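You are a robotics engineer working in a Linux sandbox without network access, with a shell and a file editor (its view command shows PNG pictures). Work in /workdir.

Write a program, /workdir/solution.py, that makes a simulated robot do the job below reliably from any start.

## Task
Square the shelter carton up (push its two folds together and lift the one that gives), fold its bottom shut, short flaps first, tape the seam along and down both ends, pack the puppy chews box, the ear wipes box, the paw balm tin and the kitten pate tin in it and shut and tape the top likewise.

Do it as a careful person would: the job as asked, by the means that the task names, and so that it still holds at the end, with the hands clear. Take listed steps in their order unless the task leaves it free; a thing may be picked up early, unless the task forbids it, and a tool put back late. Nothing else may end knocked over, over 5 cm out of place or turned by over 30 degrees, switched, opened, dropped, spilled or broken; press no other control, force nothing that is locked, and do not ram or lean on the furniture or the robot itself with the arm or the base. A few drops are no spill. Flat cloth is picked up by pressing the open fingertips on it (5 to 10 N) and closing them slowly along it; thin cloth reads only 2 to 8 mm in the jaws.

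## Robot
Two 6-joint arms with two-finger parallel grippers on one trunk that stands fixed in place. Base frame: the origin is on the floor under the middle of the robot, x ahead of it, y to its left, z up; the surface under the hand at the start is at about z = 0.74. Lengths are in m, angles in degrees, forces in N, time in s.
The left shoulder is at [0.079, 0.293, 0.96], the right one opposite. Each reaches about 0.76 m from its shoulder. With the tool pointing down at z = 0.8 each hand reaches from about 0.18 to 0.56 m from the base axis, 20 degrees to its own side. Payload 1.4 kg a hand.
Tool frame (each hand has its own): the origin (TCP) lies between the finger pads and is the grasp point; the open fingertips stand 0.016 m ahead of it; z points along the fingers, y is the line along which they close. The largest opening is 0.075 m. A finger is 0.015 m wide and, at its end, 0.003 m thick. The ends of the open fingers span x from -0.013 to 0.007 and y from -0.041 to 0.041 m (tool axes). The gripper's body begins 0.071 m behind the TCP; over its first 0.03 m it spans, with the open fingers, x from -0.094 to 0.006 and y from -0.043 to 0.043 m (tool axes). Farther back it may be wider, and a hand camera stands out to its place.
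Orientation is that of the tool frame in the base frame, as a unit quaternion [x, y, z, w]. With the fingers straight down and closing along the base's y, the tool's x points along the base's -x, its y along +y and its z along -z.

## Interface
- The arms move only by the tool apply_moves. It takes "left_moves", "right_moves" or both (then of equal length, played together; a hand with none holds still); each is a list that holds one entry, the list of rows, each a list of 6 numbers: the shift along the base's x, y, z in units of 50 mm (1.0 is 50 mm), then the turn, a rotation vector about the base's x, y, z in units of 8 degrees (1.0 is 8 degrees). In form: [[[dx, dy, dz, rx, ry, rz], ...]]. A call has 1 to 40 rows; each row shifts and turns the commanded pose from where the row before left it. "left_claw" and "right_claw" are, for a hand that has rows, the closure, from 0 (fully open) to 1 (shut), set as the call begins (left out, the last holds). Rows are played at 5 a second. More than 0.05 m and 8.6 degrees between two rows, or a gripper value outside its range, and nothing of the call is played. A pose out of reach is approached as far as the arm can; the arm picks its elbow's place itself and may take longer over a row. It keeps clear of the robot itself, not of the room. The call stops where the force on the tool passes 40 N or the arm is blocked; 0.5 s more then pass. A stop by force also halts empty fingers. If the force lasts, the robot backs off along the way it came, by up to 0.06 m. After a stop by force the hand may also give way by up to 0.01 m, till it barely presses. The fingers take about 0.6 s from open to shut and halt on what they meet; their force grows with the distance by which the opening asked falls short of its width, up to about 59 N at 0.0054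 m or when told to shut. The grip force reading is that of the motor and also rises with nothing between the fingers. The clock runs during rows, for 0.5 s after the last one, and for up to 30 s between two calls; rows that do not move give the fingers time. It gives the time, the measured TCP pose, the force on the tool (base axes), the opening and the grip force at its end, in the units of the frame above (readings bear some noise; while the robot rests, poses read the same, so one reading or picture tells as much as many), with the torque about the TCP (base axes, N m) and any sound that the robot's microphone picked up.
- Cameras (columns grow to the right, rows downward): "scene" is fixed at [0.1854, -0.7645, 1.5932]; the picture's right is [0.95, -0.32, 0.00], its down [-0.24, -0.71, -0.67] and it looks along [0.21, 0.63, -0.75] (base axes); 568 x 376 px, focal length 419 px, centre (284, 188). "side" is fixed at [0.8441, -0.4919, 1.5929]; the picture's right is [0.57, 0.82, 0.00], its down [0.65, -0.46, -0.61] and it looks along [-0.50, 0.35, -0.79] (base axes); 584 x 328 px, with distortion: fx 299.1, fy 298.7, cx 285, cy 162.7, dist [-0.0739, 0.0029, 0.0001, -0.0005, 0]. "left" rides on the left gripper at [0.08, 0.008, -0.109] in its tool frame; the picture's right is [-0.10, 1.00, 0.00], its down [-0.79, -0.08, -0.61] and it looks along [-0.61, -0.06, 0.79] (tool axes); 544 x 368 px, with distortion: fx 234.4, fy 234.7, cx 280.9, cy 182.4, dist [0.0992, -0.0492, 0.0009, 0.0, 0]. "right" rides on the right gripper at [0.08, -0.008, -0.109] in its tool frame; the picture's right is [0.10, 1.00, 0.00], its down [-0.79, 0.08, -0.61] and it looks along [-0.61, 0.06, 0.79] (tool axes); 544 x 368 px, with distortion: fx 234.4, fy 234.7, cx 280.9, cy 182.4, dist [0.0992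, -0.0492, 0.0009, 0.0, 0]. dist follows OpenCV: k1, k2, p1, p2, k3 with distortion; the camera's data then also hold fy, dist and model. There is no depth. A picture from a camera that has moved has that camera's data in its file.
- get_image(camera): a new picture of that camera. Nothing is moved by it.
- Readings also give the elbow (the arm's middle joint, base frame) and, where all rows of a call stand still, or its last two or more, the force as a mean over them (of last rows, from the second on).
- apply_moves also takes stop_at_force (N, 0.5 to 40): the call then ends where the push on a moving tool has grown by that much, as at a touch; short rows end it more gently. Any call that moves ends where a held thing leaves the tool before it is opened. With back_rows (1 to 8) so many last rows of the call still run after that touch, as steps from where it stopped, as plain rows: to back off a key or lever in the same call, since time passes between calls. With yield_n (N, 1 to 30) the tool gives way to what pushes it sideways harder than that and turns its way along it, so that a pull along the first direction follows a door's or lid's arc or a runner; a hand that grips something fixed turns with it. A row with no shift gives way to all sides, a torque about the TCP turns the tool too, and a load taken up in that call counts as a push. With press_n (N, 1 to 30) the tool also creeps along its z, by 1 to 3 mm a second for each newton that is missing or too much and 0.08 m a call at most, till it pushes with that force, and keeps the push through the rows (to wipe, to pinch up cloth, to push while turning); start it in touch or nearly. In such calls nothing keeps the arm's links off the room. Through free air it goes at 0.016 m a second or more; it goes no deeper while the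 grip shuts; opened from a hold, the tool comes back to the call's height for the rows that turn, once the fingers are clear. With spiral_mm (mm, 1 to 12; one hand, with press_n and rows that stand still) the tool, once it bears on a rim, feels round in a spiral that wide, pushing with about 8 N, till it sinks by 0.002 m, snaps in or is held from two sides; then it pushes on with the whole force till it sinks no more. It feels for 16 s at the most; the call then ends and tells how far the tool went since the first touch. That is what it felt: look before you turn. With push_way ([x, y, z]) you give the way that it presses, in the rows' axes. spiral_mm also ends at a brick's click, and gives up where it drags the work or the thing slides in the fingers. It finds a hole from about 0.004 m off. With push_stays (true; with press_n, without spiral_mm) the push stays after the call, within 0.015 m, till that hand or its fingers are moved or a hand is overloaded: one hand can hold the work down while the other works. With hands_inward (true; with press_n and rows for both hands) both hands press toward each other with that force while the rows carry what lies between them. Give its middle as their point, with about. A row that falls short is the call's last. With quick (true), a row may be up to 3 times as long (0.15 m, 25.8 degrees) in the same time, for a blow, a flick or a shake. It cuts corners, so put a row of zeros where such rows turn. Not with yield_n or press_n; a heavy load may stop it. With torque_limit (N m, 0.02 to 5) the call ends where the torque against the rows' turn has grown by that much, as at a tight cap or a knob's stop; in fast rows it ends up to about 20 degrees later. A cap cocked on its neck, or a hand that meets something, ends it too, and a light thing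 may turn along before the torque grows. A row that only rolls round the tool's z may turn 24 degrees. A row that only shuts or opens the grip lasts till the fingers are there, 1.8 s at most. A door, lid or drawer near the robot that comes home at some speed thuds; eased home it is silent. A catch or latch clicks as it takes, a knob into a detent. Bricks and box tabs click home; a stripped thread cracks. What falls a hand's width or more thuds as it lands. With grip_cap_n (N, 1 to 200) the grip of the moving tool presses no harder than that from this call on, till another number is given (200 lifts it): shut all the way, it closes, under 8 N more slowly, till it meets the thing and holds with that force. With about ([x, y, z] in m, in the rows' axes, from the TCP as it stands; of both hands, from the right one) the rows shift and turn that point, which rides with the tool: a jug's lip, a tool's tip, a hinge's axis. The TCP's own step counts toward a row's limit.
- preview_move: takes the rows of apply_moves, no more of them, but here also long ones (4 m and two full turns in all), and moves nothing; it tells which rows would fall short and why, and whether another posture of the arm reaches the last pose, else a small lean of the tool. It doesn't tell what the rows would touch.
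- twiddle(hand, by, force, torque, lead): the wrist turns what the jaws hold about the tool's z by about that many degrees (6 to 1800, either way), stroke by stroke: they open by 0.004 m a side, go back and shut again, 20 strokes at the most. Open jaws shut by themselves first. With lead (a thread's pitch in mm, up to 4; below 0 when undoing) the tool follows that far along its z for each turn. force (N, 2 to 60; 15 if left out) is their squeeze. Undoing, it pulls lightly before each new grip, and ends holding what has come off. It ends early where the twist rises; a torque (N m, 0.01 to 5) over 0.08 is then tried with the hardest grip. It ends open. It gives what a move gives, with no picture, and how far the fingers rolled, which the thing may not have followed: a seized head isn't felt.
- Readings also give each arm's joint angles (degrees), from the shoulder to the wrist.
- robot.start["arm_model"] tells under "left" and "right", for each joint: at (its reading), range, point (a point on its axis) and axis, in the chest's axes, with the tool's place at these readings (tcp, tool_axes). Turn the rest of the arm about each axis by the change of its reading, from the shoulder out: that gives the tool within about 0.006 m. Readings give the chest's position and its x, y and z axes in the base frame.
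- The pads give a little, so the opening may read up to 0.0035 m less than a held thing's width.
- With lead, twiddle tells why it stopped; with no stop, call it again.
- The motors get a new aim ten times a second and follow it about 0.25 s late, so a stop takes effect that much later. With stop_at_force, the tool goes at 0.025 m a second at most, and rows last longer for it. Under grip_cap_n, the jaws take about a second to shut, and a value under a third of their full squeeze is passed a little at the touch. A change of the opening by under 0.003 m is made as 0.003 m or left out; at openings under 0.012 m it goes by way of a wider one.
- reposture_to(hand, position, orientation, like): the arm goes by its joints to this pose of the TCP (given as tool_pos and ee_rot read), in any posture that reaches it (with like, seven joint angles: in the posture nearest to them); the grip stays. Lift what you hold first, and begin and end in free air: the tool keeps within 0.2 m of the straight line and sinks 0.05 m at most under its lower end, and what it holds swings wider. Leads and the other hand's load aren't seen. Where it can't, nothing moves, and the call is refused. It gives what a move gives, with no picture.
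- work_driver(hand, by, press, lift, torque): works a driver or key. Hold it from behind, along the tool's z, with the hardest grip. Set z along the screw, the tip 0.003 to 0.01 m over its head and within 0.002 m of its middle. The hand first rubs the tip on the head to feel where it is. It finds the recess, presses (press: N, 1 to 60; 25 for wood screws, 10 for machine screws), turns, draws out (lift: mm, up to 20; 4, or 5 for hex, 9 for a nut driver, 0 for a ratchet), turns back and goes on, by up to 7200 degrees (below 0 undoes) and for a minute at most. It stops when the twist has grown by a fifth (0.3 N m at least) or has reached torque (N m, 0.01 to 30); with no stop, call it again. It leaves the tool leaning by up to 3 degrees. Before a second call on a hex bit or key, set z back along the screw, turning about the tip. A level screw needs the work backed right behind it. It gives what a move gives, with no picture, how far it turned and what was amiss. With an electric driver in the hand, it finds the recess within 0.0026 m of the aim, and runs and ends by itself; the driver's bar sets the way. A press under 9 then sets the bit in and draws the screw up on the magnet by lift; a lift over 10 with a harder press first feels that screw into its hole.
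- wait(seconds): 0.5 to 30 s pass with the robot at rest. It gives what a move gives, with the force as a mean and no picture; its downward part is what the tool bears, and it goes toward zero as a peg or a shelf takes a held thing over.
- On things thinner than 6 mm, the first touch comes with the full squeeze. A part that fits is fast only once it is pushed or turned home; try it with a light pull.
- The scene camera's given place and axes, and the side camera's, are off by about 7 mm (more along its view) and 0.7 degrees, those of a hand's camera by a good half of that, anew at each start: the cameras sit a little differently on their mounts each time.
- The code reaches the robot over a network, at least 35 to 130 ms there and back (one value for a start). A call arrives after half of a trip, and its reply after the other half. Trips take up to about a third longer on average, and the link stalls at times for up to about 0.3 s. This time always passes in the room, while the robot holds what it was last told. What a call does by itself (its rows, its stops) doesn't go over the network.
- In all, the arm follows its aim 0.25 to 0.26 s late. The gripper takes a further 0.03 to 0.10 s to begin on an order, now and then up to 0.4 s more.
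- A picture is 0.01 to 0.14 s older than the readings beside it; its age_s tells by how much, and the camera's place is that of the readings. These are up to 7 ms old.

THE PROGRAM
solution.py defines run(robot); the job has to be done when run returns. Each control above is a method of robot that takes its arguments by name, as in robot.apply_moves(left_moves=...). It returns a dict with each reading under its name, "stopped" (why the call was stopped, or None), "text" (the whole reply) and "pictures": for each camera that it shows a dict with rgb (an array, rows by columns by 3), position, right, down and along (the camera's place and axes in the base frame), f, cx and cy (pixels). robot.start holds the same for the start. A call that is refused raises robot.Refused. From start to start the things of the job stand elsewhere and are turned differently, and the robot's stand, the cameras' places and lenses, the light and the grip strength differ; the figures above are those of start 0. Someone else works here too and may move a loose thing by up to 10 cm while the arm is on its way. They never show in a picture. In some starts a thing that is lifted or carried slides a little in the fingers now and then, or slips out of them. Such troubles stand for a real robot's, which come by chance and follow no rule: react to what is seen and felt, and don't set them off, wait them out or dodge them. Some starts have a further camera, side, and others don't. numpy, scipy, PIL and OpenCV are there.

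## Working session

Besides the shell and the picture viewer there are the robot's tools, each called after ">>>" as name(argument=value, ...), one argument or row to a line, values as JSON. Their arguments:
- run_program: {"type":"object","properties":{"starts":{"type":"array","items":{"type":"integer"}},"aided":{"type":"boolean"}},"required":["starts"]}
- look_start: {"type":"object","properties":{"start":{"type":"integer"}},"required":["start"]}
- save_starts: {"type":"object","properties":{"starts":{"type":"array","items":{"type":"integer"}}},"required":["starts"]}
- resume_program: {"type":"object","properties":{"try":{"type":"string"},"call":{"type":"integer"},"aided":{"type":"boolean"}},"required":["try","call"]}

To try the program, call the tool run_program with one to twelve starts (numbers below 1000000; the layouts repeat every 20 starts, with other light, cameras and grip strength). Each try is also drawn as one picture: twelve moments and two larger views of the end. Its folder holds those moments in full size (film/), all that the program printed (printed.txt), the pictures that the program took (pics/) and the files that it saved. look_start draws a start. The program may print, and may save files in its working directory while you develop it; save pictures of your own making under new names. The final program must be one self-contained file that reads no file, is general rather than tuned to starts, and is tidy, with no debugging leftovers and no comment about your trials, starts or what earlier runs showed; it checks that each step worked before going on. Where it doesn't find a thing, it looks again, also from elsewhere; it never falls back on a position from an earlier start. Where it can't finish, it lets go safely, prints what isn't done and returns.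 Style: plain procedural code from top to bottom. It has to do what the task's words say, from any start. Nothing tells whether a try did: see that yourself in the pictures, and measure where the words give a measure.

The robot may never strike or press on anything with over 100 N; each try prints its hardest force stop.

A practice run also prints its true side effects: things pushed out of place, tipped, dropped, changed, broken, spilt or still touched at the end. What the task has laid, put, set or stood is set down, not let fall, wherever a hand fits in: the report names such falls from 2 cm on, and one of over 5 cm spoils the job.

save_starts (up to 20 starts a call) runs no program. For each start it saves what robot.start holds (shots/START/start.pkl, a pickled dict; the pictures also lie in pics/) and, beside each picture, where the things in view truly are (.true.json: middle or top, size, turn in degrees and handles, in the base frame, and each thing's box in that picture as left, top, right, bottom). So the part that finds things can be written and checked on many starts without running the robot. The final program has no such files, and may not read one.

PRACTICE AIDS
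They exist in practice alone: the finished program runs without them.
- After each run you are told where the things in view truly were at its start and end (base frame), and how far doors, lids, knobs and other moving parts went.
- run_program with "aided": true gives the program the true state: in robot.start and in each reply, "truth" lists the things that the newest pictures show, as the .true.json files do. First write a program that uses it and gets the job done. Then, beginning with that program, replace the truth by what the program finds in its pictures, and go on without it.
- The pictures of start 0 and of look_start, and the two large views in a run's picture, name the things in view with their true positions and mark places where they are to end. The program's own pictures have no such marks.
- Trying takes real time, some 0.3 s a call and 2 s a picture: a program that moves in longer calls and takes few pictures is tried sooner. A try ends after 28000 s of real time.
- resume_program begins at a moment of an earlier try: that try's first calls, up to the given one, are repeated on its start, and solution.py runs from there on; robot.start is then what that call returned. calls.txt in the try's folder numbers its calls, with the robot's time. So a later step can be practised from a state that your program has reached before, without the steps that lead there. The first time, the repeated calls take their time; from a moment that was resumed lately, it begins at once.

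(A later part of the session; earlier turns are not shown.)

>>> run_program(
  starts=[208,222,236,241,248,255,261,210,227,237,243,249],
  aided=true,
)

```text
start 208: the program ran to its end; ended at 1176 s after 529 calls; force stops 0; side effects: none; picture: runs/090_start208/film.png
truly, at the start (base frame, m): shelter carton middle [0.333, -0.142, 0.742], turned -89.0 degrees; puppy chews box middle [0.199, 0.058, 0.757], turned 163.0 degrees; shelter carton inside top [0.288, -0.143, 0.818], turned -89.0 degrees; ear wipes box middle [0.359, 0.176, 0.753], turned 116.0 degrees; paw balm tin middle [0.311, 0.051, 0.755], turned -9.0 degrees; kitten pate tin middle [0.407, 0.045, 0.757], turned -16.0 degrees; shelter carton back wall middle [0.336, -0.292, 0.751], turned to 178.0 degrees (shut 90.0, open 0.0); shelter carton back bottom flap middle [0.247, -0.294, 0.751], turned to 0.0 degrees (shut 90.0, open 0.0); shelter carton left wall middle [0.332, -0.107, 0.748], turned to 2.0 degrees (shut 90.0, open 0.0); shelter carton back top flap middle [0.425, -0.29, 0.751], turned to 0.0 degrees (shut 90.0, open 0.0); shelter carton right wall middle [0.336, -0.327, 0.744], turned to 2.0 degrees (shut 90.0, open 0.0); shelter carton front bottom flap middle [0.244, -0.144, 0.742], turned to 0.0 degrees (shut 90.0, open 0.0); shelter carton front top flap middle [0.422, -0.141, 0.742], turned to 0.0 degrees (shut 90.0, open 0.0); shelter carton left bottom flap middle [0.247, -0.109, 0.748], turned to 0.0 degrees (shut 90.0, open 0.0); shelter carton right bottom flap middle [0.251, -0.329, 0.744], turned to -0.0 degrees (shut 90.0, open 0.0); shelter carton left top flap middle [0.417, -0.106, 0.748], turned to 0.0 degrees (shut 90.0, open 0.0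)
truly, at the end (base frame, m): shelter carton middle [0.428, -0.17, 0.792], turned -60.0 degrees; shelter carton inside top [0.361, -0.209, 0.748], turned -60.0 degrees; ear wipes box middle [0.418, -0.222, 0.76], turned 34.0 degrees; paw balm tin middle [0.316, -0.197, 0.762], turned -40.0 degrees; kitten pate tin middle [0.351, -0.243, 0.775], turned -113.0 degrees; shelter carton left top flap middle [0.325, -0.146, 0.839], turned to 90.0 degrees (shut 90.0, open 0.0); shelter carton left wall middle [0.306, -0.113, 0.792], turned to 89.2 degrees (shut 90.0, open 0.0); shelter carton back top flap middle [0.329, -0.23, 0.843], turned to 90.3 degrees (shut 90.0, open 0.0); shelter carton front top flap middle [0.395, -0.189, 0.843], turned to 90.3 degrees (shut 90.0, open 0.0); shelter carton left bottom flap middle [0.325, -0.146, 0.745], turned to 89.7 degrees (shut 90.0, open 0.0); shelter carton back wall middle [0.296, -0.249, 0.792], turned to 90.8 degrees (shut 90.0, open 0.0); shelter carton back bottom flap middle [0.329, -0.23, 0.742], turned to 90.0 degrees (shut 90.0, open 0.0); shelter carton right wall middle [0.418, -0.307, 0.792], turned to 89.2 degrees (shut 90.0, open 0.0); red tape gun middle [0.346, -0.494, 0.769], turned 21.0 degrees; wiring chart middle [0.609, -0.053, 0.873], turned 92.0 degrees
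truly, parts that move: shelter carton back wall turns from 90 (shut) to 0 (open) degrees: 178 at the start, 45 to 178 on the way, 90.8 at the end; shelter carton back bottom flap turns from 90 (shut) to 0 (open) degrees: 0 at the start, -0.1 to 90.3 on the way, 90 at the end; shelter carton left wall turns from 90 (shut) to 0 (open) degrees: 2 at the start, 2 to 135 on the way, 89.2 at the end; shelter carton back top flap turns from 90 (shut) to 0 (open) degrees: 0 at the start, -0.1 to 90.4 on the way, 90.3 at the end; shelter carton right wall turns from 90 (shut) to 0 (open) degrees: 2 at the start, 2 to 135 on the way, 89.2 at the end; shelter carton front bottom flap turns from 90 (shut) to 0 (open) degrees: 0 at the start, -0.1 to 90.3 on the way, 90.1 at the end; shelter carton front top flap turns from 90 (shut) to 0 (open) degrees: 0 at the start, -0.2 to 90.3 on the way, 90.3 at the end; shelter carton left bottom flap turns from 90 (shut) to 0 (open) degrees: 0 at the start, 0 to 155.3 on the way, 89.7 at the end

start 222: the program ran to its end; ended at 1182 s after 549 calls; force stops 1, the hardest at 43 N; side effects: none; picture: runs/090_start222/film.png
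truly, at the start (base frame, m): shelter carton middle [0.373, -0.189, 0.742], turned -109.0 degrees; puppy chews box middle [0.38, 0.032, 0.757], turned 7.0 degrees; shelter carton inside top [0.331, -0.174, 0.818], turned -109.0 degrees; ear wipes box middle [0.297, 0.158, 0.753], turned -58.0 degrees; paw balm tin middle [0.252, 0.057, 0.755], turned 100.0 degrees; kitten pate tin middle [0.497, 0.043, 0.757], turned 0.0 degrees; keeper cap middle [0.306, 0.428, 0.749], turned -99.0 degrees; spinner base middle [0.447, 0.528, 0.756], turned -92.0 degrees; shelter carton back wall middle [0.323, -0.33, 0.751], turned to 178.0 degrees (shut 90.0, open 0.0); shelter carton left wall middle [0.385, -0.156, 0.748], turned to 2.0 degrees (shut 90.0, open 0.0); shelter carton back bottom flap middle [0.239, -0.301, 0.751], turned to 0.0 degrees (shut 90.0, open 0.0); shelter carton front bottom flap middle [0.289, -0.159, 0.742], turned to 0.0 degrees (shut 90.0, open 0.0); shelter carton back top flap middle [0.407, -0.36, 0.751], turned to 0.0 degrees (shut 90.0, open 0.0); shelter carton left bottom flap middle [0.305, -0.128, 0.748], turned to 0.0 degrees (shut 90.0, open 0.0); shelter carton front top flap middle [0.457, -0.219, 0.742], turned to 0.0 degrees (shut 90.0, open 0.0); shelter carton left top flap middle [0.465, -0.184, 0.748], turned to 0.0 degrees (shut 90.0, open 0.0)
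truly, at the end (base frame, m): shelter carton middle [0.442, -0.139, 0.792], turned -56.0 degrees; puppy chews box middle [0.378, -0.113, 0.764], turned 29.0 degrees; kitten pate tin middle [0.379, -0.217, 0.763], turned -76.0 degrees; shelter carton left top flap middle [0.337, -0.122, 0.839], turned to 90.2 degrees (shut 90.0, open 0.0); shelter carton left wall middle [0.316, -0.09, 0.792], turned to 89.7 degrees (shut 90.0, open 0.0); shelter carton back top flap middle [0.347, -0.205, 0.843], turned to 90.3 degrees (shut 90.0, open 0.0); shelter carton front top flap middle [0.41, -0.16, 0.843], turned to 90.3 degrees (shut 90.0, open 0.0); shelter carton left bottom flap middle [0.337, -0.122, 0.745], turned to 89.7 degrees (shut 90.0, open 0.0); shelter carton back wall middle [0.316, -0.226, 0.792], turned to 90.3 degrees (shut 90.0, open 0.0); shelter carton back bottom flap middle [0.347, -0.205, 0.742], turned to 90.0 degrees (shut 90.0, open 0.0); shelter carton front bottom flap middle [0.41, -0.16, 0.742], turned to 90.0 degrees (shut 90.0, open 0.0); red tape gun middle [0.336, -0.541, 0.769], turned 0.0 degrees; treat tube middle [0.277, 0.289, 0.781], turned -89.0 degrees; treat tube middle [0.387, 0.28, 0.781], turned -86.0 degrees; wiring chart middle [0.647, -0.144, 0.873], turned 88.0 degrees; treat tube middle [0.496, 0.256, 0.781], turned -100.0 degrees
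truly, parts that move: shelter carton back wall turns from 90 (shut) to 0 (open) degrees: 178 at the start, 45 to 178 on the way, 90.3 at the end; shelter carton left wall turns from 90 (shut) to 0 (open) degrees: 2 at the start, 2 to 135 on the way, 89.7 at the end; shelter carton back bottom flap turns from 90 (shut) to 0 (open) degrees: 0 at the start, -1.3 to 90.3 on the way, 90 at the end; shelter carton front bottom flap turns from 90 (shut) to 0 (open) degrees: 0 at the start, -0.5 to 90.3 on the way, 90 at the end; shelter carton back top flap turns from 90 (shut) to 0 (open) degrees: 0 at the start, 0 to 90.4 on the way, 90.3 at the end; shelter carton left bottom flap turns from 90 (shut) to 0 (open) degrees: 0 at the start, 0 to 154.7 on the way, 89.7 at the end; shelter carton front top flap turns from 90 (shut) to 0 (open) degrees: 0 at the start, -1.8 to 90.4 on the way, 90.3 at the end; shelter carton left top flap turns from 90 (shut) to 0 (open) degrees: 0 at the start, -1.1 to 138.6 on the way, 90.2 at the end

start 236: the program ran to its end; ended at 1142 s after 519 calls; force stops 0; side effects: none; picture: runs/090_start236/film.png
truly, at the start (base frame, m): shelter carton middle [0.421, -0.127, 0.742], turned -71.0 degrees; puppy chews box middle [0.363, 0.118, 0.757], turned -179.0 degrees; shelter carton inside top [0.379, -0.142, 0.818], turned -71.0 degrees; ear wipes box middle [0.416, 0.223, 0.753], turned -166.0 degrees; paw balm tin middle [0.502, 0.268, 0.755], turned -110.0 degrees; kitten pate tin middle [0.55, 0.102, 0.757], turned 112.0 degrees; shelter carton left bottom flap middle [0.329, -0.123, 0.748], turned to 0.0 degrees (shut 90.0, open 0.0); shelter carton front bottom flap middle [0.337, -0.157, 0.742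], turned to 0.0 degrees (shut 90.0, open 0.0); shelter carton left wall middle [0.409, -0.094, 0.748], turned to 2.0 degrees (shut 90.0, open 0.0); shelter carton left top flap middle [0.49, -0.066, 0.748], turned to 0.0 degrees (shut 90.0, open 0.0); shelter carton back bottom flap middle [0.387, -0.298, 0.751], turned to 0.0 degrees (shut 90.0, open 0.0); shelter carton front top flap middle [0.505, -0.098, 0.742], turned to 0.0 degrees (shut 90.0, open 0.0); shelter carton back wall middle [0.471, -0.269, 0.751], turned to 178.0 degrees (shut 90.0, open 0.0); treat tube middle [0.337, 0.371, 0.781], turned -82.0 degrees; shelter carton back top flap middle [0.555, -0.239, 0.751], turned to 0.0 degrees (shut 90.0, open 0.0); treat tube middle [0.447, 0.376, 0.781], turned -79.0 degrees
truly, at the end (base frame, m): shelter carton middle [0.477, -0.133, 0.792], turned -53.0 degrees; puppy chews box middle [0.418, -0.113, 0.764], turned 32.0 degrees; shelter carton inside top [0.416, -0.179, 0.748], turned -53.0 degrees; ear wipes box middle [0.473, -0.184, 0.76], turned -146.0 degrees; paw balm tin middle [0.37, -0.164, 0.762], turned 79.0 degrees; kitten pate tin middle [0.42, -0.213, 0.763], turned -146.0 degrees; shelter carton left top flap middle [0.372, -0.121, 0.839], turned to 90.0 degrees (shut 90.0, open 0.0); shelter carton left wall middle [0.349, -0.09, 0.792], turned to 89.5 degrees (shut 90.0, open 0.0); shelter carton back top flap middle [0.385, -0.203, 0.843], turned to 90.3 degrees (shut 90.0, open 0.0); shelter carton front top flap middle [0.447, -0.156, 0.843], turned to 90.3 degrees (shut 90.0, open 0.0); shelter carton left bottom flap middle [0.372, -0.121, 0.745], turned to 89.7 degrees (shut 90.0, open 0.0); shelter carton back wall middle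 [0.355, -0.226, 0.792], turned to 90.5 degrees (shut 90.0, open 0.0); shelter carton back bottom flap middle [0.385, -0.203, 0.742], turned to 90.0 degrees (shut 90.0, open 0.0); shelter carton front bottom flap middle [0.447, -0.156, 0.742], turned to 90.0 degrees (shut 90.0, open 0.0); shelter carton right wall middle [0.483, -0.269, 0.792], turned to 89.5 degrees (shut 90.0, open 0.0); red tape gun middle [0.521, -0.466, 0.769], turned 9.0 degrees
truly, parts that move: shelter carton left bottom flap turns from 90 (shut) to 0 (open) degrees: 0 at the start, 0 to 155.4 on the way, 89.7 at the end; shelter carton front bottom flap turns from 90 (shut) to 0 (open) degrees: 0 at the start, -0.8 to 90.4 on the way, 90 at the end; shelter carton left wall turns from 90 (shut) to 0 (open) degrees: 2 at the start, 2 to 135 on the way, 89.5 at the end; shelter carton left top flap turns from 90 (shut) to 0 (open) degrees: 0 at the start, -2.2 to 138.6 on the way, 90 at the end; shelter carton back bottom flap turns from 90 (shut) to 0 (open) degrees: 0 at the start, -0.9 to 90.4 on the way, 90 at the end; shelter carton front top flap turns from 90 (shut) to 0 (open) degrees: 0 at the start, -4 to 90.3 on the way, 90.3 at the end; shelter carton back wall turns from 90 (shut) to 0 (open) degrees: 178 at the start, 45 to 178 on the way, 90.5 at the end; shelter carton back top flap turns from 90 (shut) to 0 (open) degrees: 0 at the start, 0 to 90.4 on the way, 90.3 at the end

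start 241: the program ran to its end; ended at 1168 s after 514 calls; force stops 0; side effects: none; picture: runs/090_start241/film.png
truly, at the start (base frame, m): puppy chews box middle [0.606, -0.095, 0.757], turned 137.0 degrees; shelter carton inside top [0.313, -0.099, 0.818], turned -125.0 degrees; ear wipes box middle [0.547, 0.02, 0.753], turned -105.0 degrees; paw balm tin middle [0.468, 0.097, 0.755], turned 69.0 degrees; kitten pate tin middle [0.505, -0.274, 0.757], turned 88.0 degrees; shelter carton back top flap middle [0.337, -0.298, 0.751], turned to 0.0 degrees (shut 90.0, open 0.0); shelter carton back wall middle [0.264, -0.247, 0.751], turned to 178.0 degrees (shut 90.0, open 0.0); shelter carton front top flap middle [0.423, -0.175, 0.742], turned to 0.0 degrees (shut 90.0, open 0.0); shelter carton left bottom flap middle [0.3, -0.047, 0.748], turned to 0.0 degrees (shut 90.0, open 0.0); shelter carton left top flap middle [0.44, -0.144, 0.748], turned to 0.0 degrees (shut 90.0, open 0.0); shelter carton back bottom flap middle [0.191, -0.196, 0.751], turned to 0.0 degrees (shut 90.0, open 0.0); shelter carton front bottom flap middle [0.277, -0.073, 0.742], turned to 0.0 degrees (shut 90.0, open 0.0); shelter carton left wall middle [0.37, -0.095, 0.748], turned to 2.0 degrees (shut 90.0, open 0.0); wiring chart middle [0.607, -0.393, 0.873], turned 50.0 degrees; red tape gun middle [0.135, -0.513, 0.769], turned -19.0 degrees; leaflet middle [0.379, -0.662, 0.873], turned -130.0 degrees
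truly, at the end (base frame, m): shelter carton middle [0.432, -0.109, 0.792], turned -56.0 degrees; puppy chews box middle [0.378, -0.106, 0.764], turned -146.0 degrees; shelter carton inside top [0.368, -0.153, 0.748], turned -56.0 degrees; ear wipes box middle [0.432, -0.165, 0.76], turned -146.0 degrees; paw balm tin middle [0.321, -0.144, 0.762], turned 161.0 degrees; kitten pate tin middle [0.383, -0.21, 0.764], turned -105.0 degrees; shelter carton left top flap middle [0.327, -0.092, 0.839], turned to 90.0 degrees (shut 90.0, open 0.0); shelter carton left wall middle [0.305, -0.061, 0.792], turned to 89.7 degrees (shut 90.0, open 0.0); shelter carton back top flap middle [0.337, -0.175, 0.843], turned to 90.3 degrees (shut 90.0, open 0.0); shelter carton front top flap middle [0.4, -0.131, 0.843], turned to 90.3 degrees (shut 90.0, open 0.0); shelter carton left bottom flap middle [0.327, -0.092, 0.745], turned to 89.7 degrees (shut 90.0, open 0.0); shelter carton back wall middle [0.305, -0.197, 0.792], turned to 90.3 degrees (shut 90.0, open 0.0); shelter carton back bottom flap middle [0.337, -0.175, 0.742], turned to 90.0 degrees (shut 90.0, open 0.0); shelter carton front bottom flap middle [0.4, -0.131, 0.742], turned to 90.0 degrees (shut 90.0, open 0.0); leaflet middle [0.379, -0.662, 0.873], turned -130.0 degrees; red tape gun middle [0.134, -0.511, 0.769], turned -19.0 degrees
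truly, parts that move: shelter carton back top flap turns from 90 (shut) to 0 (open) degrees: 0 at the start, -0.1 to 90.4 on the way, 90.3 at the end; shelter carton back wall turns from 90 (shut) to 0 (open) degrees: 178 at the start, 45 to 178 on the way, 90.3 at the end; shelter carton front top flap turns from 90 (shut) to 0 (open) degrees: 0 at the start, -1.7 to 90.3 on the way, 90.3 at the end; shelter carton left bottom flap turns from 90 (shut) to 0 (open) degrees: 0 at the start, 0 to 155.3 on the way, 89.7 at the end; shelter carton left top flap turns from 90 (shut) to 0 (open) degrees: 0 at the start, -3.3 to 138.6 on the way, 90 at the end; shelter carton back bottom flap turns from 90 (shut) to 0 (open) degrees: 0 at the start, 0 to 90.4 on the way, 90 at the end; shelter carton front bottom flap turns from 90 (shut) to 0 (open) degrees: 0 at the start, 0 to 90.4 on the way, 90 at the end; shelter carton left wall turns from 90 (shut) to 0 (open) degrees: 2 at the start, 2 to 135 on the way, 89.7 at the end

start 248: the program ran to its end; ended at 1453 s after 646 calls; force stops 3, the hardest at 53 N; side effects: none; picture: runs/090_start248/film.png
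truly, at the start (base frame, m): shelter carton middle [0.333, -0.142, 0.742], turned -89.0 degrees; puppy chews box middle [0.199, 0.058, 0.757], turned 163.0 degrees; shelter carton inside top [0.288, -0.143, 0.818], turned -89.0 degrees; ear wipes box middle [0.359, 0.176, 0.753], turned 116.0 degrees; paw balm tin middle [0.311, 0.051, 0.755], turned -9.0 degrees; kitten pate tin middle [0.407, 0.045, 0.757], turned -16.0 degrees; shelter carton back wall middle [0.336, -0.292, 0.751], turned to 178.0 degrees (shut 90.0, open 0.0); shelter carton back top flap middle [0.425, -0.29, 0.751], turned to 0.0 degrees (shut 90.0, open 0.0); shelter carton front top flap middle [0.422, -0.141, 0.742], turned to 0.0 degrees (shut 90.0, open 0.0); shelter carton left wall middle [0.332, -0.107, 0.748], turned to 2.0 degrees (shut 90.0, open 0.0); shelter carton left top flap middle [0.417, -0.106, 0.748], turned to 0.0 degrees (shut 90.0, open 0.0); shelter carton back bottom flap middle [0.247, -0.294, 0.751], turned to 0.0 degrees (shut 90.0, open 0.0); shelter carton front bottom flap middle [0.244, -0.144, 0.742], turned to 0.0 degrees (shut 90.0, open 0.0); shelter carton left bottom flap middle [0.247, -0.109, 0.748], turned to 0.0 degrees (shut 90.0, open 0.0); shelter carton right bottom flap middle [0.251, -0.329, 0.744], turned to -0.0 degrees (shut 90.0, open 0.0); wiring chart middle [0.609, -0.053, 0.873], turned 92.0 degrees
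truly, at the end (base frame, m): shelter carton middle [0.431, -0.175, 0.792], turned -59.0 degrees; puppy chews box middle [0.369, -0.166, 0.764], turned 34.0 degrees; shelter carton inside top [0.366, -0.215, 0.748], turned -59.0 degrees; ear wipes box middle [0.429, -0.229, 0.76], turned -139.0 degrees; paw balm tin middle [0.601, 0.001, 0.769], turned -79.0 degrees; kitten pate tin middle [0.38, -0.276, 0.764], turned -79.0 degrees; shelter carton left top flap middle [0.328, -0.152, 0.839], turned to 90.0 degrees (shut 90.0, open 0.0); shelter carton left wall middle [0.308, -0.119, 0.792], turned to 89.7 degrees (shut 90.0, open 0.0); shelter carton back top flap middle [0.333, -0.235, 0.843], turned to 90.3 degrees (shut 90.0, open 0.0); shelter carton front top flap middle [0.399, -0.195, 0.843], turned to 90.3 degrees (shut 90.0, open 0.0); shelter carton left bottom flap middle [0.328, -0.152, 0.745], turned to 89.7 degrees (shut 90.0, open 0.0); shelter carton back wall middle [0.3, -0.255, 0.792], turned to 90.3 degrees (shut 90.0, open 0.0); shelter carton back bottom flap middle [0.333, -0.235, 0.742], turned to 90.0 degrees (shut 90.0, open 0.0); shelter carton front bottom flap middle [0.399, -0.195, 0.742], turned to 90.0 degrees (shut 90.0, open 0.0); shelter carton right wall middle [0.423, -0.311, 0.792], turned to 89.7 degrees (shut 90.0, open 0.0); red tape gun middle [0.346, -0.493, 0.769], turned 20.0 degrees
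truly, parts that move: shelter carton back wall turns from 90 (shut) to 0 (open) degrees: 178 at the start, 45 to 178 on the way, 90.3 at the end; shelter carton back top flap turns from 90 (shut) to 0 (open) degrees: 0 at the start, 0 to 90.3 on the way, 90.3 at the end; shelter carton front top flap turns from 90 (shut) to 0 (open) degrees: 0 at the start, 0 to 90.3 on the way, 90.3 at the end; shelter carton left wall turns from 90 (shut) to 0 (open) degrees: 2 at the start, 2 to 135 on the way, 89.7 at the end; shelter carton left top flap turns from 90 (shut) to 0 (open) degrees: 0 at the start, -1.5 to 138.7 on the way, 90 at the end; shelter carton back bottom flap turns from 90 (shut) to 0 (open) degrees: 0 at the start, 0 to 90.3 on the way, 90 at the end; shelter carton front bottom flap turns from 90 (shut) to 0 (open) degrees: 0 at the start, 0 to 90.4 on the way, 90 at the end; shelter carton left bottom flap turns from 90 (shut) to 0 (open) degrees: 0 at the start, 0 to 155.2 on the way, 89.7 at the end

start 255: the program ran to its end; ended at 1079 s after 490 calls; force stops 0; side effects: none; picture: runs/090_start255/film.png
truly, at the start (base frame, m): puppy chews box middle [0.287, 0.169, 0.757], turned -158.0 degrees; shelter carton inside top [0.365, -0.148, 0.818], turned -88.0 degrees; ear wipes box middle [0.516, 0.163, 0.753], turned -35.0 degrees; paw balm tin middle [0.499, 0.043, 0.755], turned 37.0 degrees; kitten pate tin middle [0.392, 0.021, 0.757], turned 95.0 degrees; keeper cap middle [0.327, 0.465, 0.749], turned -98.0 degrees; shelter carton back bottom flap middle [0.326, -0.3, 0.751], turned to 0.0 degrees (shut 90.0, open 0.0); shelter carton front bottom flap middle [0.321, -0.15, 0.742], turned to 0.0 degrees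 (shut 90.0, open 0.0); shelter carton left bottom flap middle [0.323, -0.115, 0.748], turned to 0.0 degrees (shut 90.0, open 0.0); shelter carton back wall middle [0.415, -0.297, 0.751], turned to 178.0 degrees (shut 90.0, open 0.0); spinner base middle [0.466, 0.568, 0.756], turned -91.0 degrees; shelter carton right bottom flap middle [0.331, -0.335, 0.744], turned to -0.0 degrees (shut 90.0, open 0.0); shelter carton left wall middle [0.408, -0.112, 0.748], turned to 2.0 degrees (shut 90.0, open 0.0); treat tube middle [0.302, 0.325, 0.781], turned -88.0 degrees; treat tube middle [0.412, 0.319, 0.781], turned -85.0 degrees; shelter carton back top flap middle [0.503, -0.294, 0.751], turned to 0.0 degrees (shut 90.0, open 0.0)
truly, at the end (base frame, m): shelter carton middle [0.475, -0.135, 0.792], turned -52.0 degrees; puppy chews box middle [0.416, -0.113, 0.764], turned -147.0 degrees; shelter carton inside top [0.414, -0.182, 0.748], turned -52.0 degrees; ear wipes box middle [0.468, -0.18, 0.76], turned -143.0 degrees; paw balm tin middle [0.375, -0.176, 0.761], turned 128.0 degrees; kitten pate tin middle [0.419, -0.213, 0.763], turned 10.0 degrees; shelter carton left top flap middle [0.37, -0.124, 0.839], turned to 90.0 degrees (shut 90.0, open 0.0); shelter carton left wall middle [0.347, -0.094, 0.792], turned to 89.1 degrees (shut 90.0, open 0.0); shelter carton back top flap middle [0.385, -0.207, 0.843], turned to 90.3 degrees (shut 90.0, open 0.0); shelter carton front top flap middle [0.445, -0.158, 0.843], turned to 90.3 degrees (shut 90.0, open 0.0); shelter carton left bottom flap middle [0.37, -0.124, 0.745], turned to 89.7 degrees (shut 90.0, open 0.0); shelter carton back wall middle [0.355, -0.23, 0.792], turned to 90.9 degrees (shut 90.0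, open 0.0); shelter carton right top flap middle [0.459, -0.242, 0.839], turned to 90.0 degrees (shut 90.0, open 0.0); shelter carton back bottom flap middle [0.385, -0.207, 0.742], turned to 90.0 degrees (shut 90.0, open 0.0); shelter carton front bottom flap middle [0.445, -0.158, 0.742], turned to 90.0 degrees (shut 90.0, open 0.0); shelter carton right wall middle [0.483, -0.272, 0.792], turned to 89.1 degrees (shut 90.0, open 0.0)
truly, parts that move: shelter carton back bottom flap turns from 90 (shut) to 0 (open) degrees: 0 at the start, -0.4 to 90.3 on the way, 90 at the end; shelter carton front bottom flap turns from 90 (shut) to 0 (open) degrees: 0 at the start, 0 to 90.3 on the way, 90 at the end; shelter carton left bottom flap turns from 90 (shut) to 0 (open) degrees: 0 at the start, 0 to 155.1 on the way, 89.7 at the end; shelter carton back wall turns from 90 (shut) to 0 (open) degrees: 178 at the start, 45 to 178 on the way, 90.9 at the end; shelter carton right bottom flap turns from 90 (shut) to 0 (open) degrees: -0 at the start, -0 to 154.9 on the way, 89.7 at the end; shelter carton left wall turns from 90 (shut) to 0 (open) degrees: 2 at the start, 2 to 135 on the way, 89.1 at the end; shelter carton back top flap turns from 90 (shut) to 0 (open) degrees: 0 at the start, -0.2 to 90.4 on the way, 90.3 at the end; shelter carton left top flap turns from 90 (shut) to 0 (open) degrees: 0 at the start, -3.4 to 138.6 on the way, 90 at the end

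start 261: the program ran to its end; ended at 1158 s after 529 calls; force stops 0; side effects: none; picture: runs/090_start261/film.png
truly, at the start (base frame, m): shelter carton middle [0.35, -0.124, 0.742], turned -125.0 degrees; puppy chews box middle [0.606, -0.095, 0.757], turned 137.0 degrees; shelter carton inside top [0.313, -0.099, 0.818], turned -125.0 degrees; ear wipes box middle [0.547, 0.02, 0.753], turned -105.0 degrees; paw balm tin middle [0.468, 0.097, 0.755], turned 69.0 degrees; kitten pate tin middle [0.505, -0.274, 0.757], turned 88.0 degrees; shelter carton back wall middle [0.264, -0.247, 0.751], turned to 178.0 degrees (shut 90.0, open 0.0); shelter carton back top flap middle [0.337, -0.298, 0.751], turned to 0.0 degrees (shut 90.0, open 0.0); shelter carton front top flap middle [0.423, -0.175, 0.742], turned to 0.0 degrees (shut 90.0, open 0.0); shelter carton left wall middle [0.37, -0.095, 0.748], turned to 2.0 degrees (shut 90.0, open 0.0); shelter carton left top flap middle [0.44, -0.144, 0.748], turned to 0.0 degrees (shut 90.0, open 0.0); shelter carton back bottom flap middle [0.191, -0.196, 0.751], turned to 0.0 degrees (shut 90.0, open 0.0); shelter carton front bottom flap middle [0.277, -0.073, 0.742], turned to 0.0 degrees (shut 90.0, open 0.0); shelter carton left bottom flap middle [0.3, -0.047, 0.748], turned to 0.0 degrees (shut 90.0, open 0.0); wiring chart middle [0.607, -0.393, 0.873], turned 50.0 degrees; treat tube middle [0.58, 0.176, 0.781], turned -127.0 degrees
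truly, at the end (base frame, m): shelter carton middle [0.429, -0.112, 0.792], turned -55.0 degrees; puppy chews box middle [0.374, -0.104, 0.764], turned -142.0 degrees; shelter carton inside top [0.366, -0.156, 0.748], turned -55.0 degrees; ear wipes box middle [0.429, -0.163, 0.76], turned -142.0 degrees; paw balm tin middle [0.315, -0.141, 0.762], turned 162.0 degrees; kitten pate tin middle [0.363, -0.191, 0.763], turned -27.0 degrees; shelter carton left top flap middle [0.324, -0.096, 0.839], turned to 90.0 degrees (shut 90.0, open 0.0); shelter carton left wall middle [0.302, -0.065, 0.792], turned to 89.4 degrees (shut 90.0, open 0.0); shelter carton back top flap middle [0.335, -0.179, 0.843], turned to 90.3 degrees (shut 90.0, open 0.0); shelter carton front top flap middle [0.397, -0.134, 0.843], turned to 90.3 degrees (shut 90.0, open 0.0); shelter carton left bottom flap middle [0.324, -0.096, 0.745], turned to 89.7 degrees (shut 90.0, open 0.0); shelter carton back wall middle [0.303, -0.201, 0.792], turned to 90.6 degrees (shut 90.0, open 0.0); shelter carton right top flap middle [0.408, -0.217, 0.839], turned to 90.0 degrees (shut 90.0, open 0.0); leaflet middle [0.379, -0.662, 0.873], turned -130.0 degrees; red tape gun middle [0.132, -0.516, 0.769], turned -18.0 degrees; shelter carton right wall middle [0.43, -0.248, 0.792], turned to 89.4 degrees (shut 90.0, open 0.0)
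truly, parts that move: shelter carton back wall turns from 90 (shut) to 0 (open) degrees: 178 at the start, 45 to 178 on the way, 90.6 at the end; shelter carton back top flap turns from 90 (shut) to 0 (open) degrees: 0 at the start, -0.1 to 90.4 on the way, 90.3 at the end; shelter carton front top flap turns from 90 (shut) to 0 (open) degrees: 0 at the start, 0 to 90.4 on the way, 90.3 at the end; shelter carton left wall turns from 90 (shut) to 0 (open) degrees: 2 at the start, 2 to 135 on the way, 89.4 at the end; shelter carton left top flap turns from 90 (shut) to 0 (open) degrees: 0 at the start, -1.9 to 138.6 on the way, 90 at the end; shelter carton back bottom flap turns from 90 (shut) to 0 (open) degrees: 0 at the start, 0 to 90.4 on the way, 90 at the end; shelter carton front bottom flap turns from 90 (shut) to 0 (open) degrees: 0 at the start, 0 to 90.4 on the way, 90.1 at the end; shelter carton left bottom flap turns from 90 (shut) to 0 (open) degrees: 0 at the start, 0 to 155.7 on the way, 89.7 at the end

start 210: the program ran to its end; ended at 1030 s after 483 calls; force stops 0; side effects: none; picture: runs/090_start210/film.png
truly, at the start (base frame, m): shelter carton middle [0.384, -0.157, 0.742], turned -81.0 degrees; puppy chews box middle [0.389, 0.061, 0.757], turned 21.0 degrees; shelter carton inside top [0.34, -0.164, 0.818], turned -81.0 degrees; ear wipes box middle [0.523, 0.121, 0.753], turned 15.0 degrees; paw balm tin middle [0.397, 0.189, 0.755], turned -70.0 degrees; kitten pate tin middle [0.554, -0.003, 0.757], turned -165.0 degrees; shelter carton front bottom flap middle [0.297, -0.171, 0.742], turned to 0.0 degrees (shut 90.0, open 0.0); shelter carton left bottom flap middle [0.295, -0.135, 0.748], turned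 to 0.0 degrees (shut 90.0, open 0.0); shelter carton back bottom flap middle [0.319, -0.319, 0.751], turned to 0.0 degrees (shut 90.0, open 0.0); shelter carton left wall middle [0.379, -0.122, 0.748], turned to 2.0 degrees (shut 90.0, open 0.0); shelter carton back wall middle [0.407, -0.305, 0.751], turned to 178.0 degrees (shut 90.0, open 0.0); shelter carton right bottom flap middle [0.328, -0.353, 0.744], turned to -0.0 degrees (shut 90.0, open 0.0); shelter carton right wall middle [0.412, -0.34, 0.744], turned to 2.0 degrees (shut 90.0, open 0.0); shelter carton front top flap middle [0.472, -0.144, 0.742], turned to 0.0 degrees (shut 90.0, open 0.0); shelter carton left top flap middle [0.463, -0.11, 0.748], turned to 0.0 degrees (shut 90.0, open 0.0); shelter carton back top flap middle [0.495, -0.292, 0.751], turned to 0.0 degrees (shut 90.0, open 0.0)
truly, at the end (base frame, m): shelter carton middle [0.476, -0.137, 0.792], turned -53.0 degrees; puppy chews box middle [0.415, -0.116, 0.764], turned -148.0 degrees; shelter carton inside top [0.415, -0.183, 0.748], turned -53.0 degrees; ear wipes box middle [0.47, -0.19, 0.76], turned 37.0 degrees; paw balm tin middle [0.368, -0.167, 0.762], turned 178.0 degrees; kitten pate tin middle [0.413, -0.214, 0.763], turned 48.0 degrees; shelter carton left top flap middle [0.37, -0.125, 0.839], turned to 90.0 degrees (shut 90.0, open 0.0); shelter carton left wall middle [0.347, -0.094, 0.792], turned to 89.7 degrees (shut 90.0, open 0.0); shelter carton back top flap middle [0.384, -0.207, 0.843], turned to 90.3 degrees (shut 90.0, open 0.0); shelter carton front top flap middle [0.445, -0.16, 0.843], turned to 90.3 degrees (shut 90.0, open 0.0); shelter carton left bottom flap middle [0.37, -0.125, 0.745], turned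 to 89.7 degrees (shut 90.0, open 0.0); shelter carton back wall middle [0.354, -0.23, 0.792], turned to 90.3 degrees (shut 90.0, open 0.0); shelter carton back bottom flap middle [0.384, -0.207, 0.742], turned to 90.0 degrees (shut 90.0, open 0.0); red tape gun middle [0.429, -0.508, 0.769], turned 14.0 degrees; treat tube middle [0.32, 0.322, 0.781], turned -87.0 degrees; wiring chart middle [0.708, -0.094, 0.873], turned 90.0 degrees
truly, parts that move: shelter carton front bottom flap turns from 90 (shut) to 0 (open) degrees: 0 at the start, 0 to 90.4 on the way, 90.1 at the end; shelter carton left bottom flap turns from 90 (shut) to 0 (open) degrees: 0 at the start, 0 to 154.4 on the way, 89.7 at the end; shelter carton back bottom flap turns from 90 (shut) to 0 (open) degrees: 0 at the start, 0 to 90.3 on the way, 90 at the end; shelter carton left wall turns from 90 (shut) to 0 (open) degrees: 2 at the start, 2 to 135 on the way, 89.7 at the end; shelter carton back wall turns from 90 (shut) to 0 (open) degrees: 178 at the start, 45 to 178 on the way, 90.3 at the end; shelter carton right bottom flap turns from 90 (shut) to 0 (open) degrees: -0 at the start, -0 to 153.8 on the way, 89.8 at the end; shelter carton right wall turns from 90 (shut) to 0 (open) degrees: 2 at the start, 2 to 90 on the way, 89.7 at the end; shelter carton front top flap turns from 90 (shut) to 0 (open) degrees: 0 at the start, -2 to 90.3 on the way, 90.3 at the end

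start 227: the program ran to its end; ended at 1164 s after 536 calls; force stops 0; side effects: none; picture: runs/090_start227/film.png
truly, at the start (base frame, m): shelter carton middle [0.516, -0.138, 0.742], turned -97.0 degrees; puppy chews box middle [0.479, 0.075, 0.757], turned -114.0 degrees; shelter carton inside top [0.472, -0.133, 0.818], turned -97.0 degrees; ear wipes box middle [0.486, 0.164, 0.753], turned -105.0 degrees; paw balm tin middle [0.602, 0.156, 0.755], turned -83.0 degrees; kitten pate tin middle [0.584, 0.04, 0.757], turned 65.0 degrees; keeper cap middle [0.519, 0.486, 0.749], turned -100.0 degrees; treat tube middle [0.49, 0.347, 0.781], turned -90.0 degrees; shelter carton front bottom flap middle [0.428, -0.128, 0.742], turned to 0.0 degrees (shut 90.0, open 0.0); shelter carton left bottom flap middle [0.436, -0.094, 0.748], turned to 0.0 degrees (shut 90.0, open 0.0); shelter carton back bottom flap middle [0.411, -0.277, 0.751], turned to 0.0 degrees (shut 90.0, open 0.0); shelter carton right bottom flap middle [0.411, -0.312, 0.744], turned to -0.0 degrees (shut 90.0, open 0.0); shelter carton left wall middle [0.52, -0.103, 0.748], turned to 2.0 degrees (shut 90.0, open 0.0); shelter carton back wall middle [0.499, -0.287, 0.751], turned to 178.0 degrees (shut 90.0, open 0.0); treat tube middle [0.6, 0.337, 0.781], turned -87.0 degrees; shelter carton right wall middle [0.495, -0.322, 0.744], turned to 2.0 degrees (shut 90.0, open 0.0)
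truly, at the end (base frame, m): shelter carton middle [0.552, -0.149, 0.792], turned -51.0 degrees; puppy chews box middle [0.492, -0.131, 0.764], turned 34.0 degrees; ear wipes box middle [0.55, -0.202, 0.76], turned -140.0 degrees; paw balm tin middle [0.447, -0.185, 0.762], turned -52.0 degrees; kitten pate tin middle [0.496, -0.233, 0.763], turned -46.0 degrees; shelter carton left top flap middle [0.445, -0.14, 0.839], turned to 90.6 degrees (shut 90.0, open 0.0); shelter carton left wall middle [0.421, -0.111, 0.792], turned to 90.1 degrees (shut 90.0, open 0.0); shelter carton back top flap middle [0.462, -0.222, 0.843], turned to 90.3 degrees (shut 90.0, open 0.0); shelter carton front top flap middle [0.522, -0.173, 0.843], turned to 90.4 degrees (shut 90.0, open 0.0); shelter carton back wall middle [0.432, -0.246, 0.792], turned to 89.9 degrees (shut 90.0, open 0.0); shelter carton back bottom flap middle [0.462, -0.222, 0.742], turned to 90.0 degrees (shut 90.0, open 0.0); shelter carton right wall middle [0.562, -0.284, 0.792], turned to 90.1 degrees (shut 90.0, open 0.0); red tape gun middle [0.548, -0.49, 0.769], turned 2.0 degrees
truly, parts that move: shelter carton front bottom flap turns from 90 (shut) to 0 (open) degrees: 0 at the start, -1.5 to 90.5 on the way, 90 at the end; shelter carton left bottom flap turns from 90 (shut) to 0 (open) degrees: 0 at the start, 0 to 157 on the way, 89.8 at the end; shelter carton back bottom flap turns from 90 (shut) to 0 (open) degrees: 0 at the start, -1.5 to 90.5 on the way, 90 at the end; shelter carton right bottom flap turns from 90 (shut) to 0 (open) degrees: -0 at the start, -0 to 155 on the way, 89.8 at the end; shelter carton left wall turns from 90 (shut) to 0 (open) degrees: 2 at the start, 2 to 135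 on the way, 90.1 at the end; shelter carton back wall turns from 90 (shut) to 0 (open) degrees: 178 at the start, 45 to 178 on the way, 89.9 at the end; shelter carton right wall turns from 90 (shut) to 0 (open) degrees: 2 at the start, 2 to 135 on the way, 90.1 at the end; shelter carton left top flap turns from 90 (shut) to 0 (open) degrees: 0 at the start, 0 to 138.5 on the way, 90.6 at the end

start 237: the program ran to its end; ended at 1197 s after 551 calls; force stops 0; side effects: none; picture: runs/090_start237/film.png
truly, at the start (base frame, m): shelter carton middle [0.472, -0.051, 0.742], turned -85.0 degrees; puppy chews box middle [0.444, 0.123, 0.757], turned -167.0 degrees; shelter carton inside top [0.428, -0.055, 0.818], turned -85.0 degrees; ear wipes box middle [0.48, 0.302, 0.753], turned -33.0 degrees; paw balm tin middle [0.608, 0.119, 0.755], turned -97.0 degrees; kitten pate tin middle [0.347, 0.239, 0.757], turned -154.0 degrees; shelter carton left bottom flap middle [0.384, -0.023, 0.748], turned to 0.0 degrees (shut 90.0, open 0.0); shelter carton front bottom flap middle [0.384, -0.059, 0.742], turned to 0.0 degrees (shut 90.0, open 0.0); treat tube middle [0.337, 0.409, 0.781], turned -82.0 degrees; shelter carton back bottom flap middle [0.396, -0.208, 0.751], turned to 0.0 degrees (shut 90.0, open 0.0); treat tube middle [0.447, 0.414, 0.781], turned -79.0 degrees; shelter carton left wall middle [0.469, -0.016, 0.748], turned to 2.0 degrees (shut 90.0, open 0.0); shelter carton back wall middle [0.485, -0.2, 0.751], turned to 178.0 degrees (shut 90.0, open 0.0); treat tube middle [0.559, 0.403, 0.781], turned -93.0 degrees; shelter carton right wall middle [0.488, -0.236, 0.744], turned to 2.0 degrees (shut 90.0, open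 0.0); shelter carton left top flap middle [0.554, -0.009, 0.748], turned to 0.0 degrees (shut 90.0, open 0.0)
truly, at the end (base frame, m): shelter carton middle [0.474, -0.138, 0.792], turned -53.0 degrees; puppy chews box middle [0.413, -0.113, 0.764], turned 31.0 degrees; shelter carton inside top [0.413, -0.184, 0.748], turned -53.0 degrees; ear wipes box middle [0.469, -0.185, 0.76], turned -145.0 degrees; paw balm tin middle [0.368, -0.169, 0.762], turned -67.0 degrees; kitten pate tin middle [0.416, -0.216, 0.763], turned -82.0 degrees; shelter carton left top flap middle [0.369, -0.125, 0.839], turned to 90.7 degrees (shut 90.0, open 0.0); shelter carton left wall middle [0.346, -0.095, 0.792], turned to 89.3 degrees (shut 90.0, open 0.0); shelter carton back top flap middle [0.382, -0.208, 0.843], turned to 90.4 degrees (shut 90.0, open 0.0); shelter carton front top flap middle [0.444, -0.161, 0.843], turned to 90.4 degrees (shut 90.0, open 0.0); shelter carton left bottom flap middle [0.369, -0.125, 0.745], turned to 89.7 degrees (shut 90.0, open 0.0); shelter carton back wall middle [0.352, -0.231, 0.792], turned to 90.7 degrees (shut 90.0, open 0.0); shelter carton right top flap middle [0.457, -0.244, 0.838], turned to 91.1 degrees (shut 90.0, open 0.0); shelter carton back bottom flap middle [0.382, -0.208, 0.742], turned to 90.0 degrees (shut 90.0, open 0.0); shelter carton front bottom flap middle [0.444, -0.161, 0.742], turned to 90.0 degrees (shut 90.0, open 0.0); shelter carton right wall middle [0.48, -0.275, 0.792], turned to 89.3 degrees (shut 90.0, open 0.0)
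truly, parts that move: shelter carton left bottom flap turns from 90 (shut) to 0 (open) degrees: 0 at the start, 0 to 155.1 on the way, 89.7 at the end; shelter carton front bottom flap turns from 90 (shut) to 0 (open) degrees: 0 at the start, 0 to 90.4 on the way, 90 at the end; shelter carton back bottom flap turns from 90 (shut) to 0 (open) degrees: 0 at the start, 0 to 90.4 on the way, 90 at the end; shelter carton left wall turns from 90 (shut) to 0 (open) degrees: 2 at the start, 2 to 135 on the way, 89.3 at the end; shelter carton back wall turns from 90 (shut) to 0 (open) degrees: 178 at the start, 45 to 178 on the way, 90.7 at the end; shelter carton right wall turns from 90 (shut) to 0 (open) degrees: 2 at the start, 2 to 135 on the way, 89.3 at the end; shelter carton left top flap turns from 90 (shut) to 0 (open) degrees: 0 at the start, -2.9 to 138.7 on the way, 90.7 at the end; shelter carton front top flap turns from 90 (shut) to 0 (open) degrees: 0 at the start, -0.6 to 90.4 on the way, 90.4 at the end

start 243: the program ran to its end; ended at 1036 s after 479 calls; force stops 0; side effects: none; picture: runs/090_start243/film.png
truly, at the start (base frame, m): shelter carton middle [0.4, -0.167, 0.742], turned -94.0 degrees; puppy chews box middle [0.404, 0.138, 0.757], turned -15.0 degrees; shelter carton inside top [0.356, -0.164, 0.818], turned -94.0 degrees; ear wipes box middle [0.523, -0.012, 0.753], turned -94.0 degrees; paw balm tin middle [0.52, 0.178, 0.755], turned -80.0 degrees; kitten pate tin middle [0.309, 0.133, 0.757], turned 27.0 degrees; shelter carton front bottom flap middle [0.312, -0.161, 0.742], turned to 0.0 degrees (shut 90.0, open 0.0); shelter carton left bottom flap middle [0.318, -0.126, 0.748], turned to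 0.0 degrees (shut 90.0, open 0.0); shelter carton back bottom flap middle [0.302, -0.311, 0.751], turned to 0.0 degrees (shut 90.0, open 0.0); shelter carton left wall middle [0.402, -0.132, 0.748], turned to 2.0 degrees (shut 90.0, open 0.0); shelter carton back wall middle [0.391, -0.316, 0.751], turned to 178.0 degrees (shut 90.0, open 0.0); shelter carton right bottom flap middle [0.304, -0.346, 0.744], turned to -0.0 degrees (shut 90.0, open 0.0); shelter carton right wall middle [0.388, -0.352, 0.744], turned to 2.0 degrees (shut 90.0, open 0.0); shelter carton front top flap middle [0.489, -0.173, 0.742], turned to 0.0 degrees (shut 90.0, open 0.0); shelter carton left top flap middle [0.487, -0.137, 0.748], turned to 0.0 degrees (shut 90.0, open 0.0); shelter carton back top flap middle [0.479, -0.322, 0.751], turned to 0.0 degrees (shut 90.0, open 0.0)
truly, at the end (base frame, m): shelter carton middle [0.475, -0.14, 0.792], turned -53.0 degrees; puppy chews box middle [0.413, -0.119, 0.764], turned -145.0 degrees; shelter carton inside top [0.414, -0.187, 0.748], turned -53.0 degrees; ear wipes box middle [0.467, -0.182, 0.759], turned -134.0 degrees; paw balm tin middle [0.367, -0.171, 0.762], turned 177.0 degrees; kitten pate tin middle [0.413, -0.218, 0.763], turned -155.0 degrees; shelter carton left top flap middle [0.369, -0.129, 0.839], turned to 90.0 degrees (shut 90.0, open 0.0); shelter carton left wall middle [0.346, -0.098, 0.792], turned to 89.8 degrees (shut 90.0, open 0.0); shelter carton back top flap middle [0.384, -0.211, 0.843], turned to 90.2 degrees (shut 90.0, open 0.0); shelter carton front top flap middle [0.445, -0.164, 0.843], turned to 90.3 degrees (shut 90.0, open 0.0); shelter carton back wall middle [0.353, -0.234, 0.792], turned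 to 90.2 degrees (shut 90.0, open 0.0); shelter carton left bottom flap middle [0.369, -0.129, 0.745], turned to 89.7 degrees (shut 90.0, open 0.0); shelter carton right top flap middle [0.459, -0.246, 0.839], turned to 90.0 degrees (shut 90.0, open 0.0); shelter carton back bottom flap middle [0.384, -0.211, 0.742], turned to 90.0 degrees (shut 90.0, open 0.0); shelter carton front bottom flap middle [0.445, -0.164, 0.742], turned to 90.0 degrees (shut 90.0, open 0.0); shelter carton right wall middle [0.482, -0.276, 0.792], turned to 89.8 degrees (shut 90.0, open 0.0)
truly, parts that move: shelter carton front bottom flap turns from 90 (shut) to 0 (open) degrees: 0 at the start, -1.1 to 90.4 on the way, 90 at the end; shelter carton left bottom flap turns from 90 (shut) to 0 (open) degrees: 0 at the start, 0 to 155.6 on the way, 89.7 at the end; shelter carton back bottom flap turns from 90 (shut) to 0 (open) degrees: 0 at the start, -1.5 to 90.3 on the way, 90 at the end; shelter carton left wall turns from 90 (shut) to 0 (open) degrees: 2 at the start, 2 to 135 on the way, 89.8 at the end; shelter carton back wall turns from 90 (shut) to 0 (open) degrees: 178 at the start, 45 to 178 on the way, 90.2 at the end; shelter carton right bottom flap turns from 90 (shut) to 0 (open) degrees: -0 at the start, -0 to 154.4 on the way, 89.8 at the end; shelter carton right wall turns from 90 (shut) to 0 (open) degrees: 2 at the start, 2 to 90 on the way, 89.8 at the end; shelter carton front top flap turns from 90 (shut) to 0 (open) degrees: 0 at the start, -0.1 to 90.3 on the way, 90.3 at the end

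start 249: the program ran to its end; ended at 1028 s after 477 calls; force stops 0; side effects: none; picture: runs/090_start249/film.png
truly, at the start (base frame, m): shelter carton middle [0.503, -0.065, 0.742], turned -108.0 degrees; puppy chews box middle [0.471, 0.225, 0.757], turned 22.0 degrees; shelter carton inside top [0.461, -0.051, 0.818], turned -108.0 degrees; ear wipes box middle [0.618, 0.245, 0.753], turned 81.0 degrees; paw balm tin middle [0.383, 0.169, 0.755], turned -66.0 degrees; kitten pate tin middle [0.621, 0.147, 0.757], turned -138.0 degrees; shelter carton back bottom flap middle [0.372, -0.18, 0.751], turned to 0.0 degrees (shut 90.0, open 0.0); shelter carton right bottom flap middle [0.365, -0.214, 0.744], turned to -0.0 degrees (shut 90.0, open 0.0); shelter carton front bottom flap middle [0.419, -0.037, 0.742], turned to 0.0 degrees (shut 90.0, open 0.0); shelter carton back wall middle [0.456, -0.207, 0.751], turned to 178.0 degrees (shut 90.0, open 0.0); shelter carton left bottom flap middle [0.433, -0.005, 0.748], turned to 0.0 degrees (shut 90.0, open 0.0); shelter carton right wall middle [0.445, -0.241, 0.744], turned to 2.0 degrees (shut 90.0, open 0.0); treat tube middle [0.381, 0.375, 0.781], turned -83.0 degrees; shelter carton left wall middle [0.514, -0.032, 0.748], turned to 2.0 degrees (shut 90.0, open 0.0); treat tube middle [0.491, 0.378, 0.781], turned -80.0 degrees; shelter carton back top flap middle [0.541, -0.235, 0.751], turned to 0.0 degrees (shut 90.0, open 0.0)
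truly, at the end (base frame, m): shelter carton middle [0.501, -0.137, 0.792], turned -51.0 degrees; puppy chews box middle [0.445, -0.123, 0.764], turned -143.0 degrees; shelter carton inside top [0.442, -0.186, 0.748], turned -51.0 degrees; ear wipes box middle [0.499, -0.183, 0.76], turned 41.0 degrees; paw balm tin middle [0.405, -0.181, 0.761], turned -15.0 degrees; kitten pate tin middle [0.449, -0.216, 0.763], turned 81.0 degrees; shelter carton left top flap middle [0.396, -0.129, 0.839], turned to 90.0 degrees (shut 90.0, open 0.0); shelter carton left wall middle [0.371, -0.1, 0.792], turned to 89.6 degrees (shut 90.0, open 0.0); shelter carton back top flap middle [0.413, -0.211, 0.843], turned to 90.3 degrees (shut 90.0, open 0.0); shelter carton front top flap middle [0.472, -0.161, 0.843], turned to 90.3 degrees (shut 90.0, open 0.0); shelter carton left bottom flap middle [0.396, -0.129, 0.745], turned to 89.7 degrees (shut 90.0, open 0.0); shelter carton back wall middle [0.383, -0.236, 0.792], turned to 90.4 degrees (shut 90.0, open 0.0); shelter carton right top flap middle [0.489, -0.243, 0.839], turned to 90.1 degrees (shut 90.0, open 0.0); shelter carton back bottom flap middle [0.413, -0.211, 0.742], turned to 90.0 degrees (shut 90.0, open 0.0); shelter carton right wall middle [0.514, -0.273, 0.792], turned to 89.6 degrees (shut 90.0, open 0.0); red tape gun middle [0.533, -0.466, 0.769], turned 7.0 degrees
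truly, parts that move: shelter carton back bottom flap turns from 90 (shut) to 0 (open) degrees: 0 at the start, 0 to 90.4 on the way, 90 at the end; shelter carton right bottom flap turns from 90 (shut) to 0 (open) degrees: -0 at the start, -0 to 155.5 on the way, 89.8 at the end; shelter carton front bottom flap turns from 90 (shut) to 0 (open) degrees: 0 at the start, 0 to 90.4 on the way, 90.2 at the end; shelter carton back wall turns from 90 (shut) to 0 (open) degrees: 178 at the start, 45 to 178 on the way, 90.4 at the end; shelter carton left bottom flap turns from 90 (shut) to 0 (open) degrees: 0 at the start, 0 to 155.4 on the way, 89.7 at the end; shelter carton right wall turns from 90 (shut) to 0 (open) degrees: 2 at the start, 2 to 135 on the way, 89.6 at the end; shelter carton left wall turns from 90 (shut) to 0 (open) degrees: 2 at the start, 2 to 135 on the way, 89.6 at the end; shelter carton back top flap turns from 90 (shut) to 0 (open) degrees: 0 at the start, 0 to 90.4 on the way, 90.3 at the end
```

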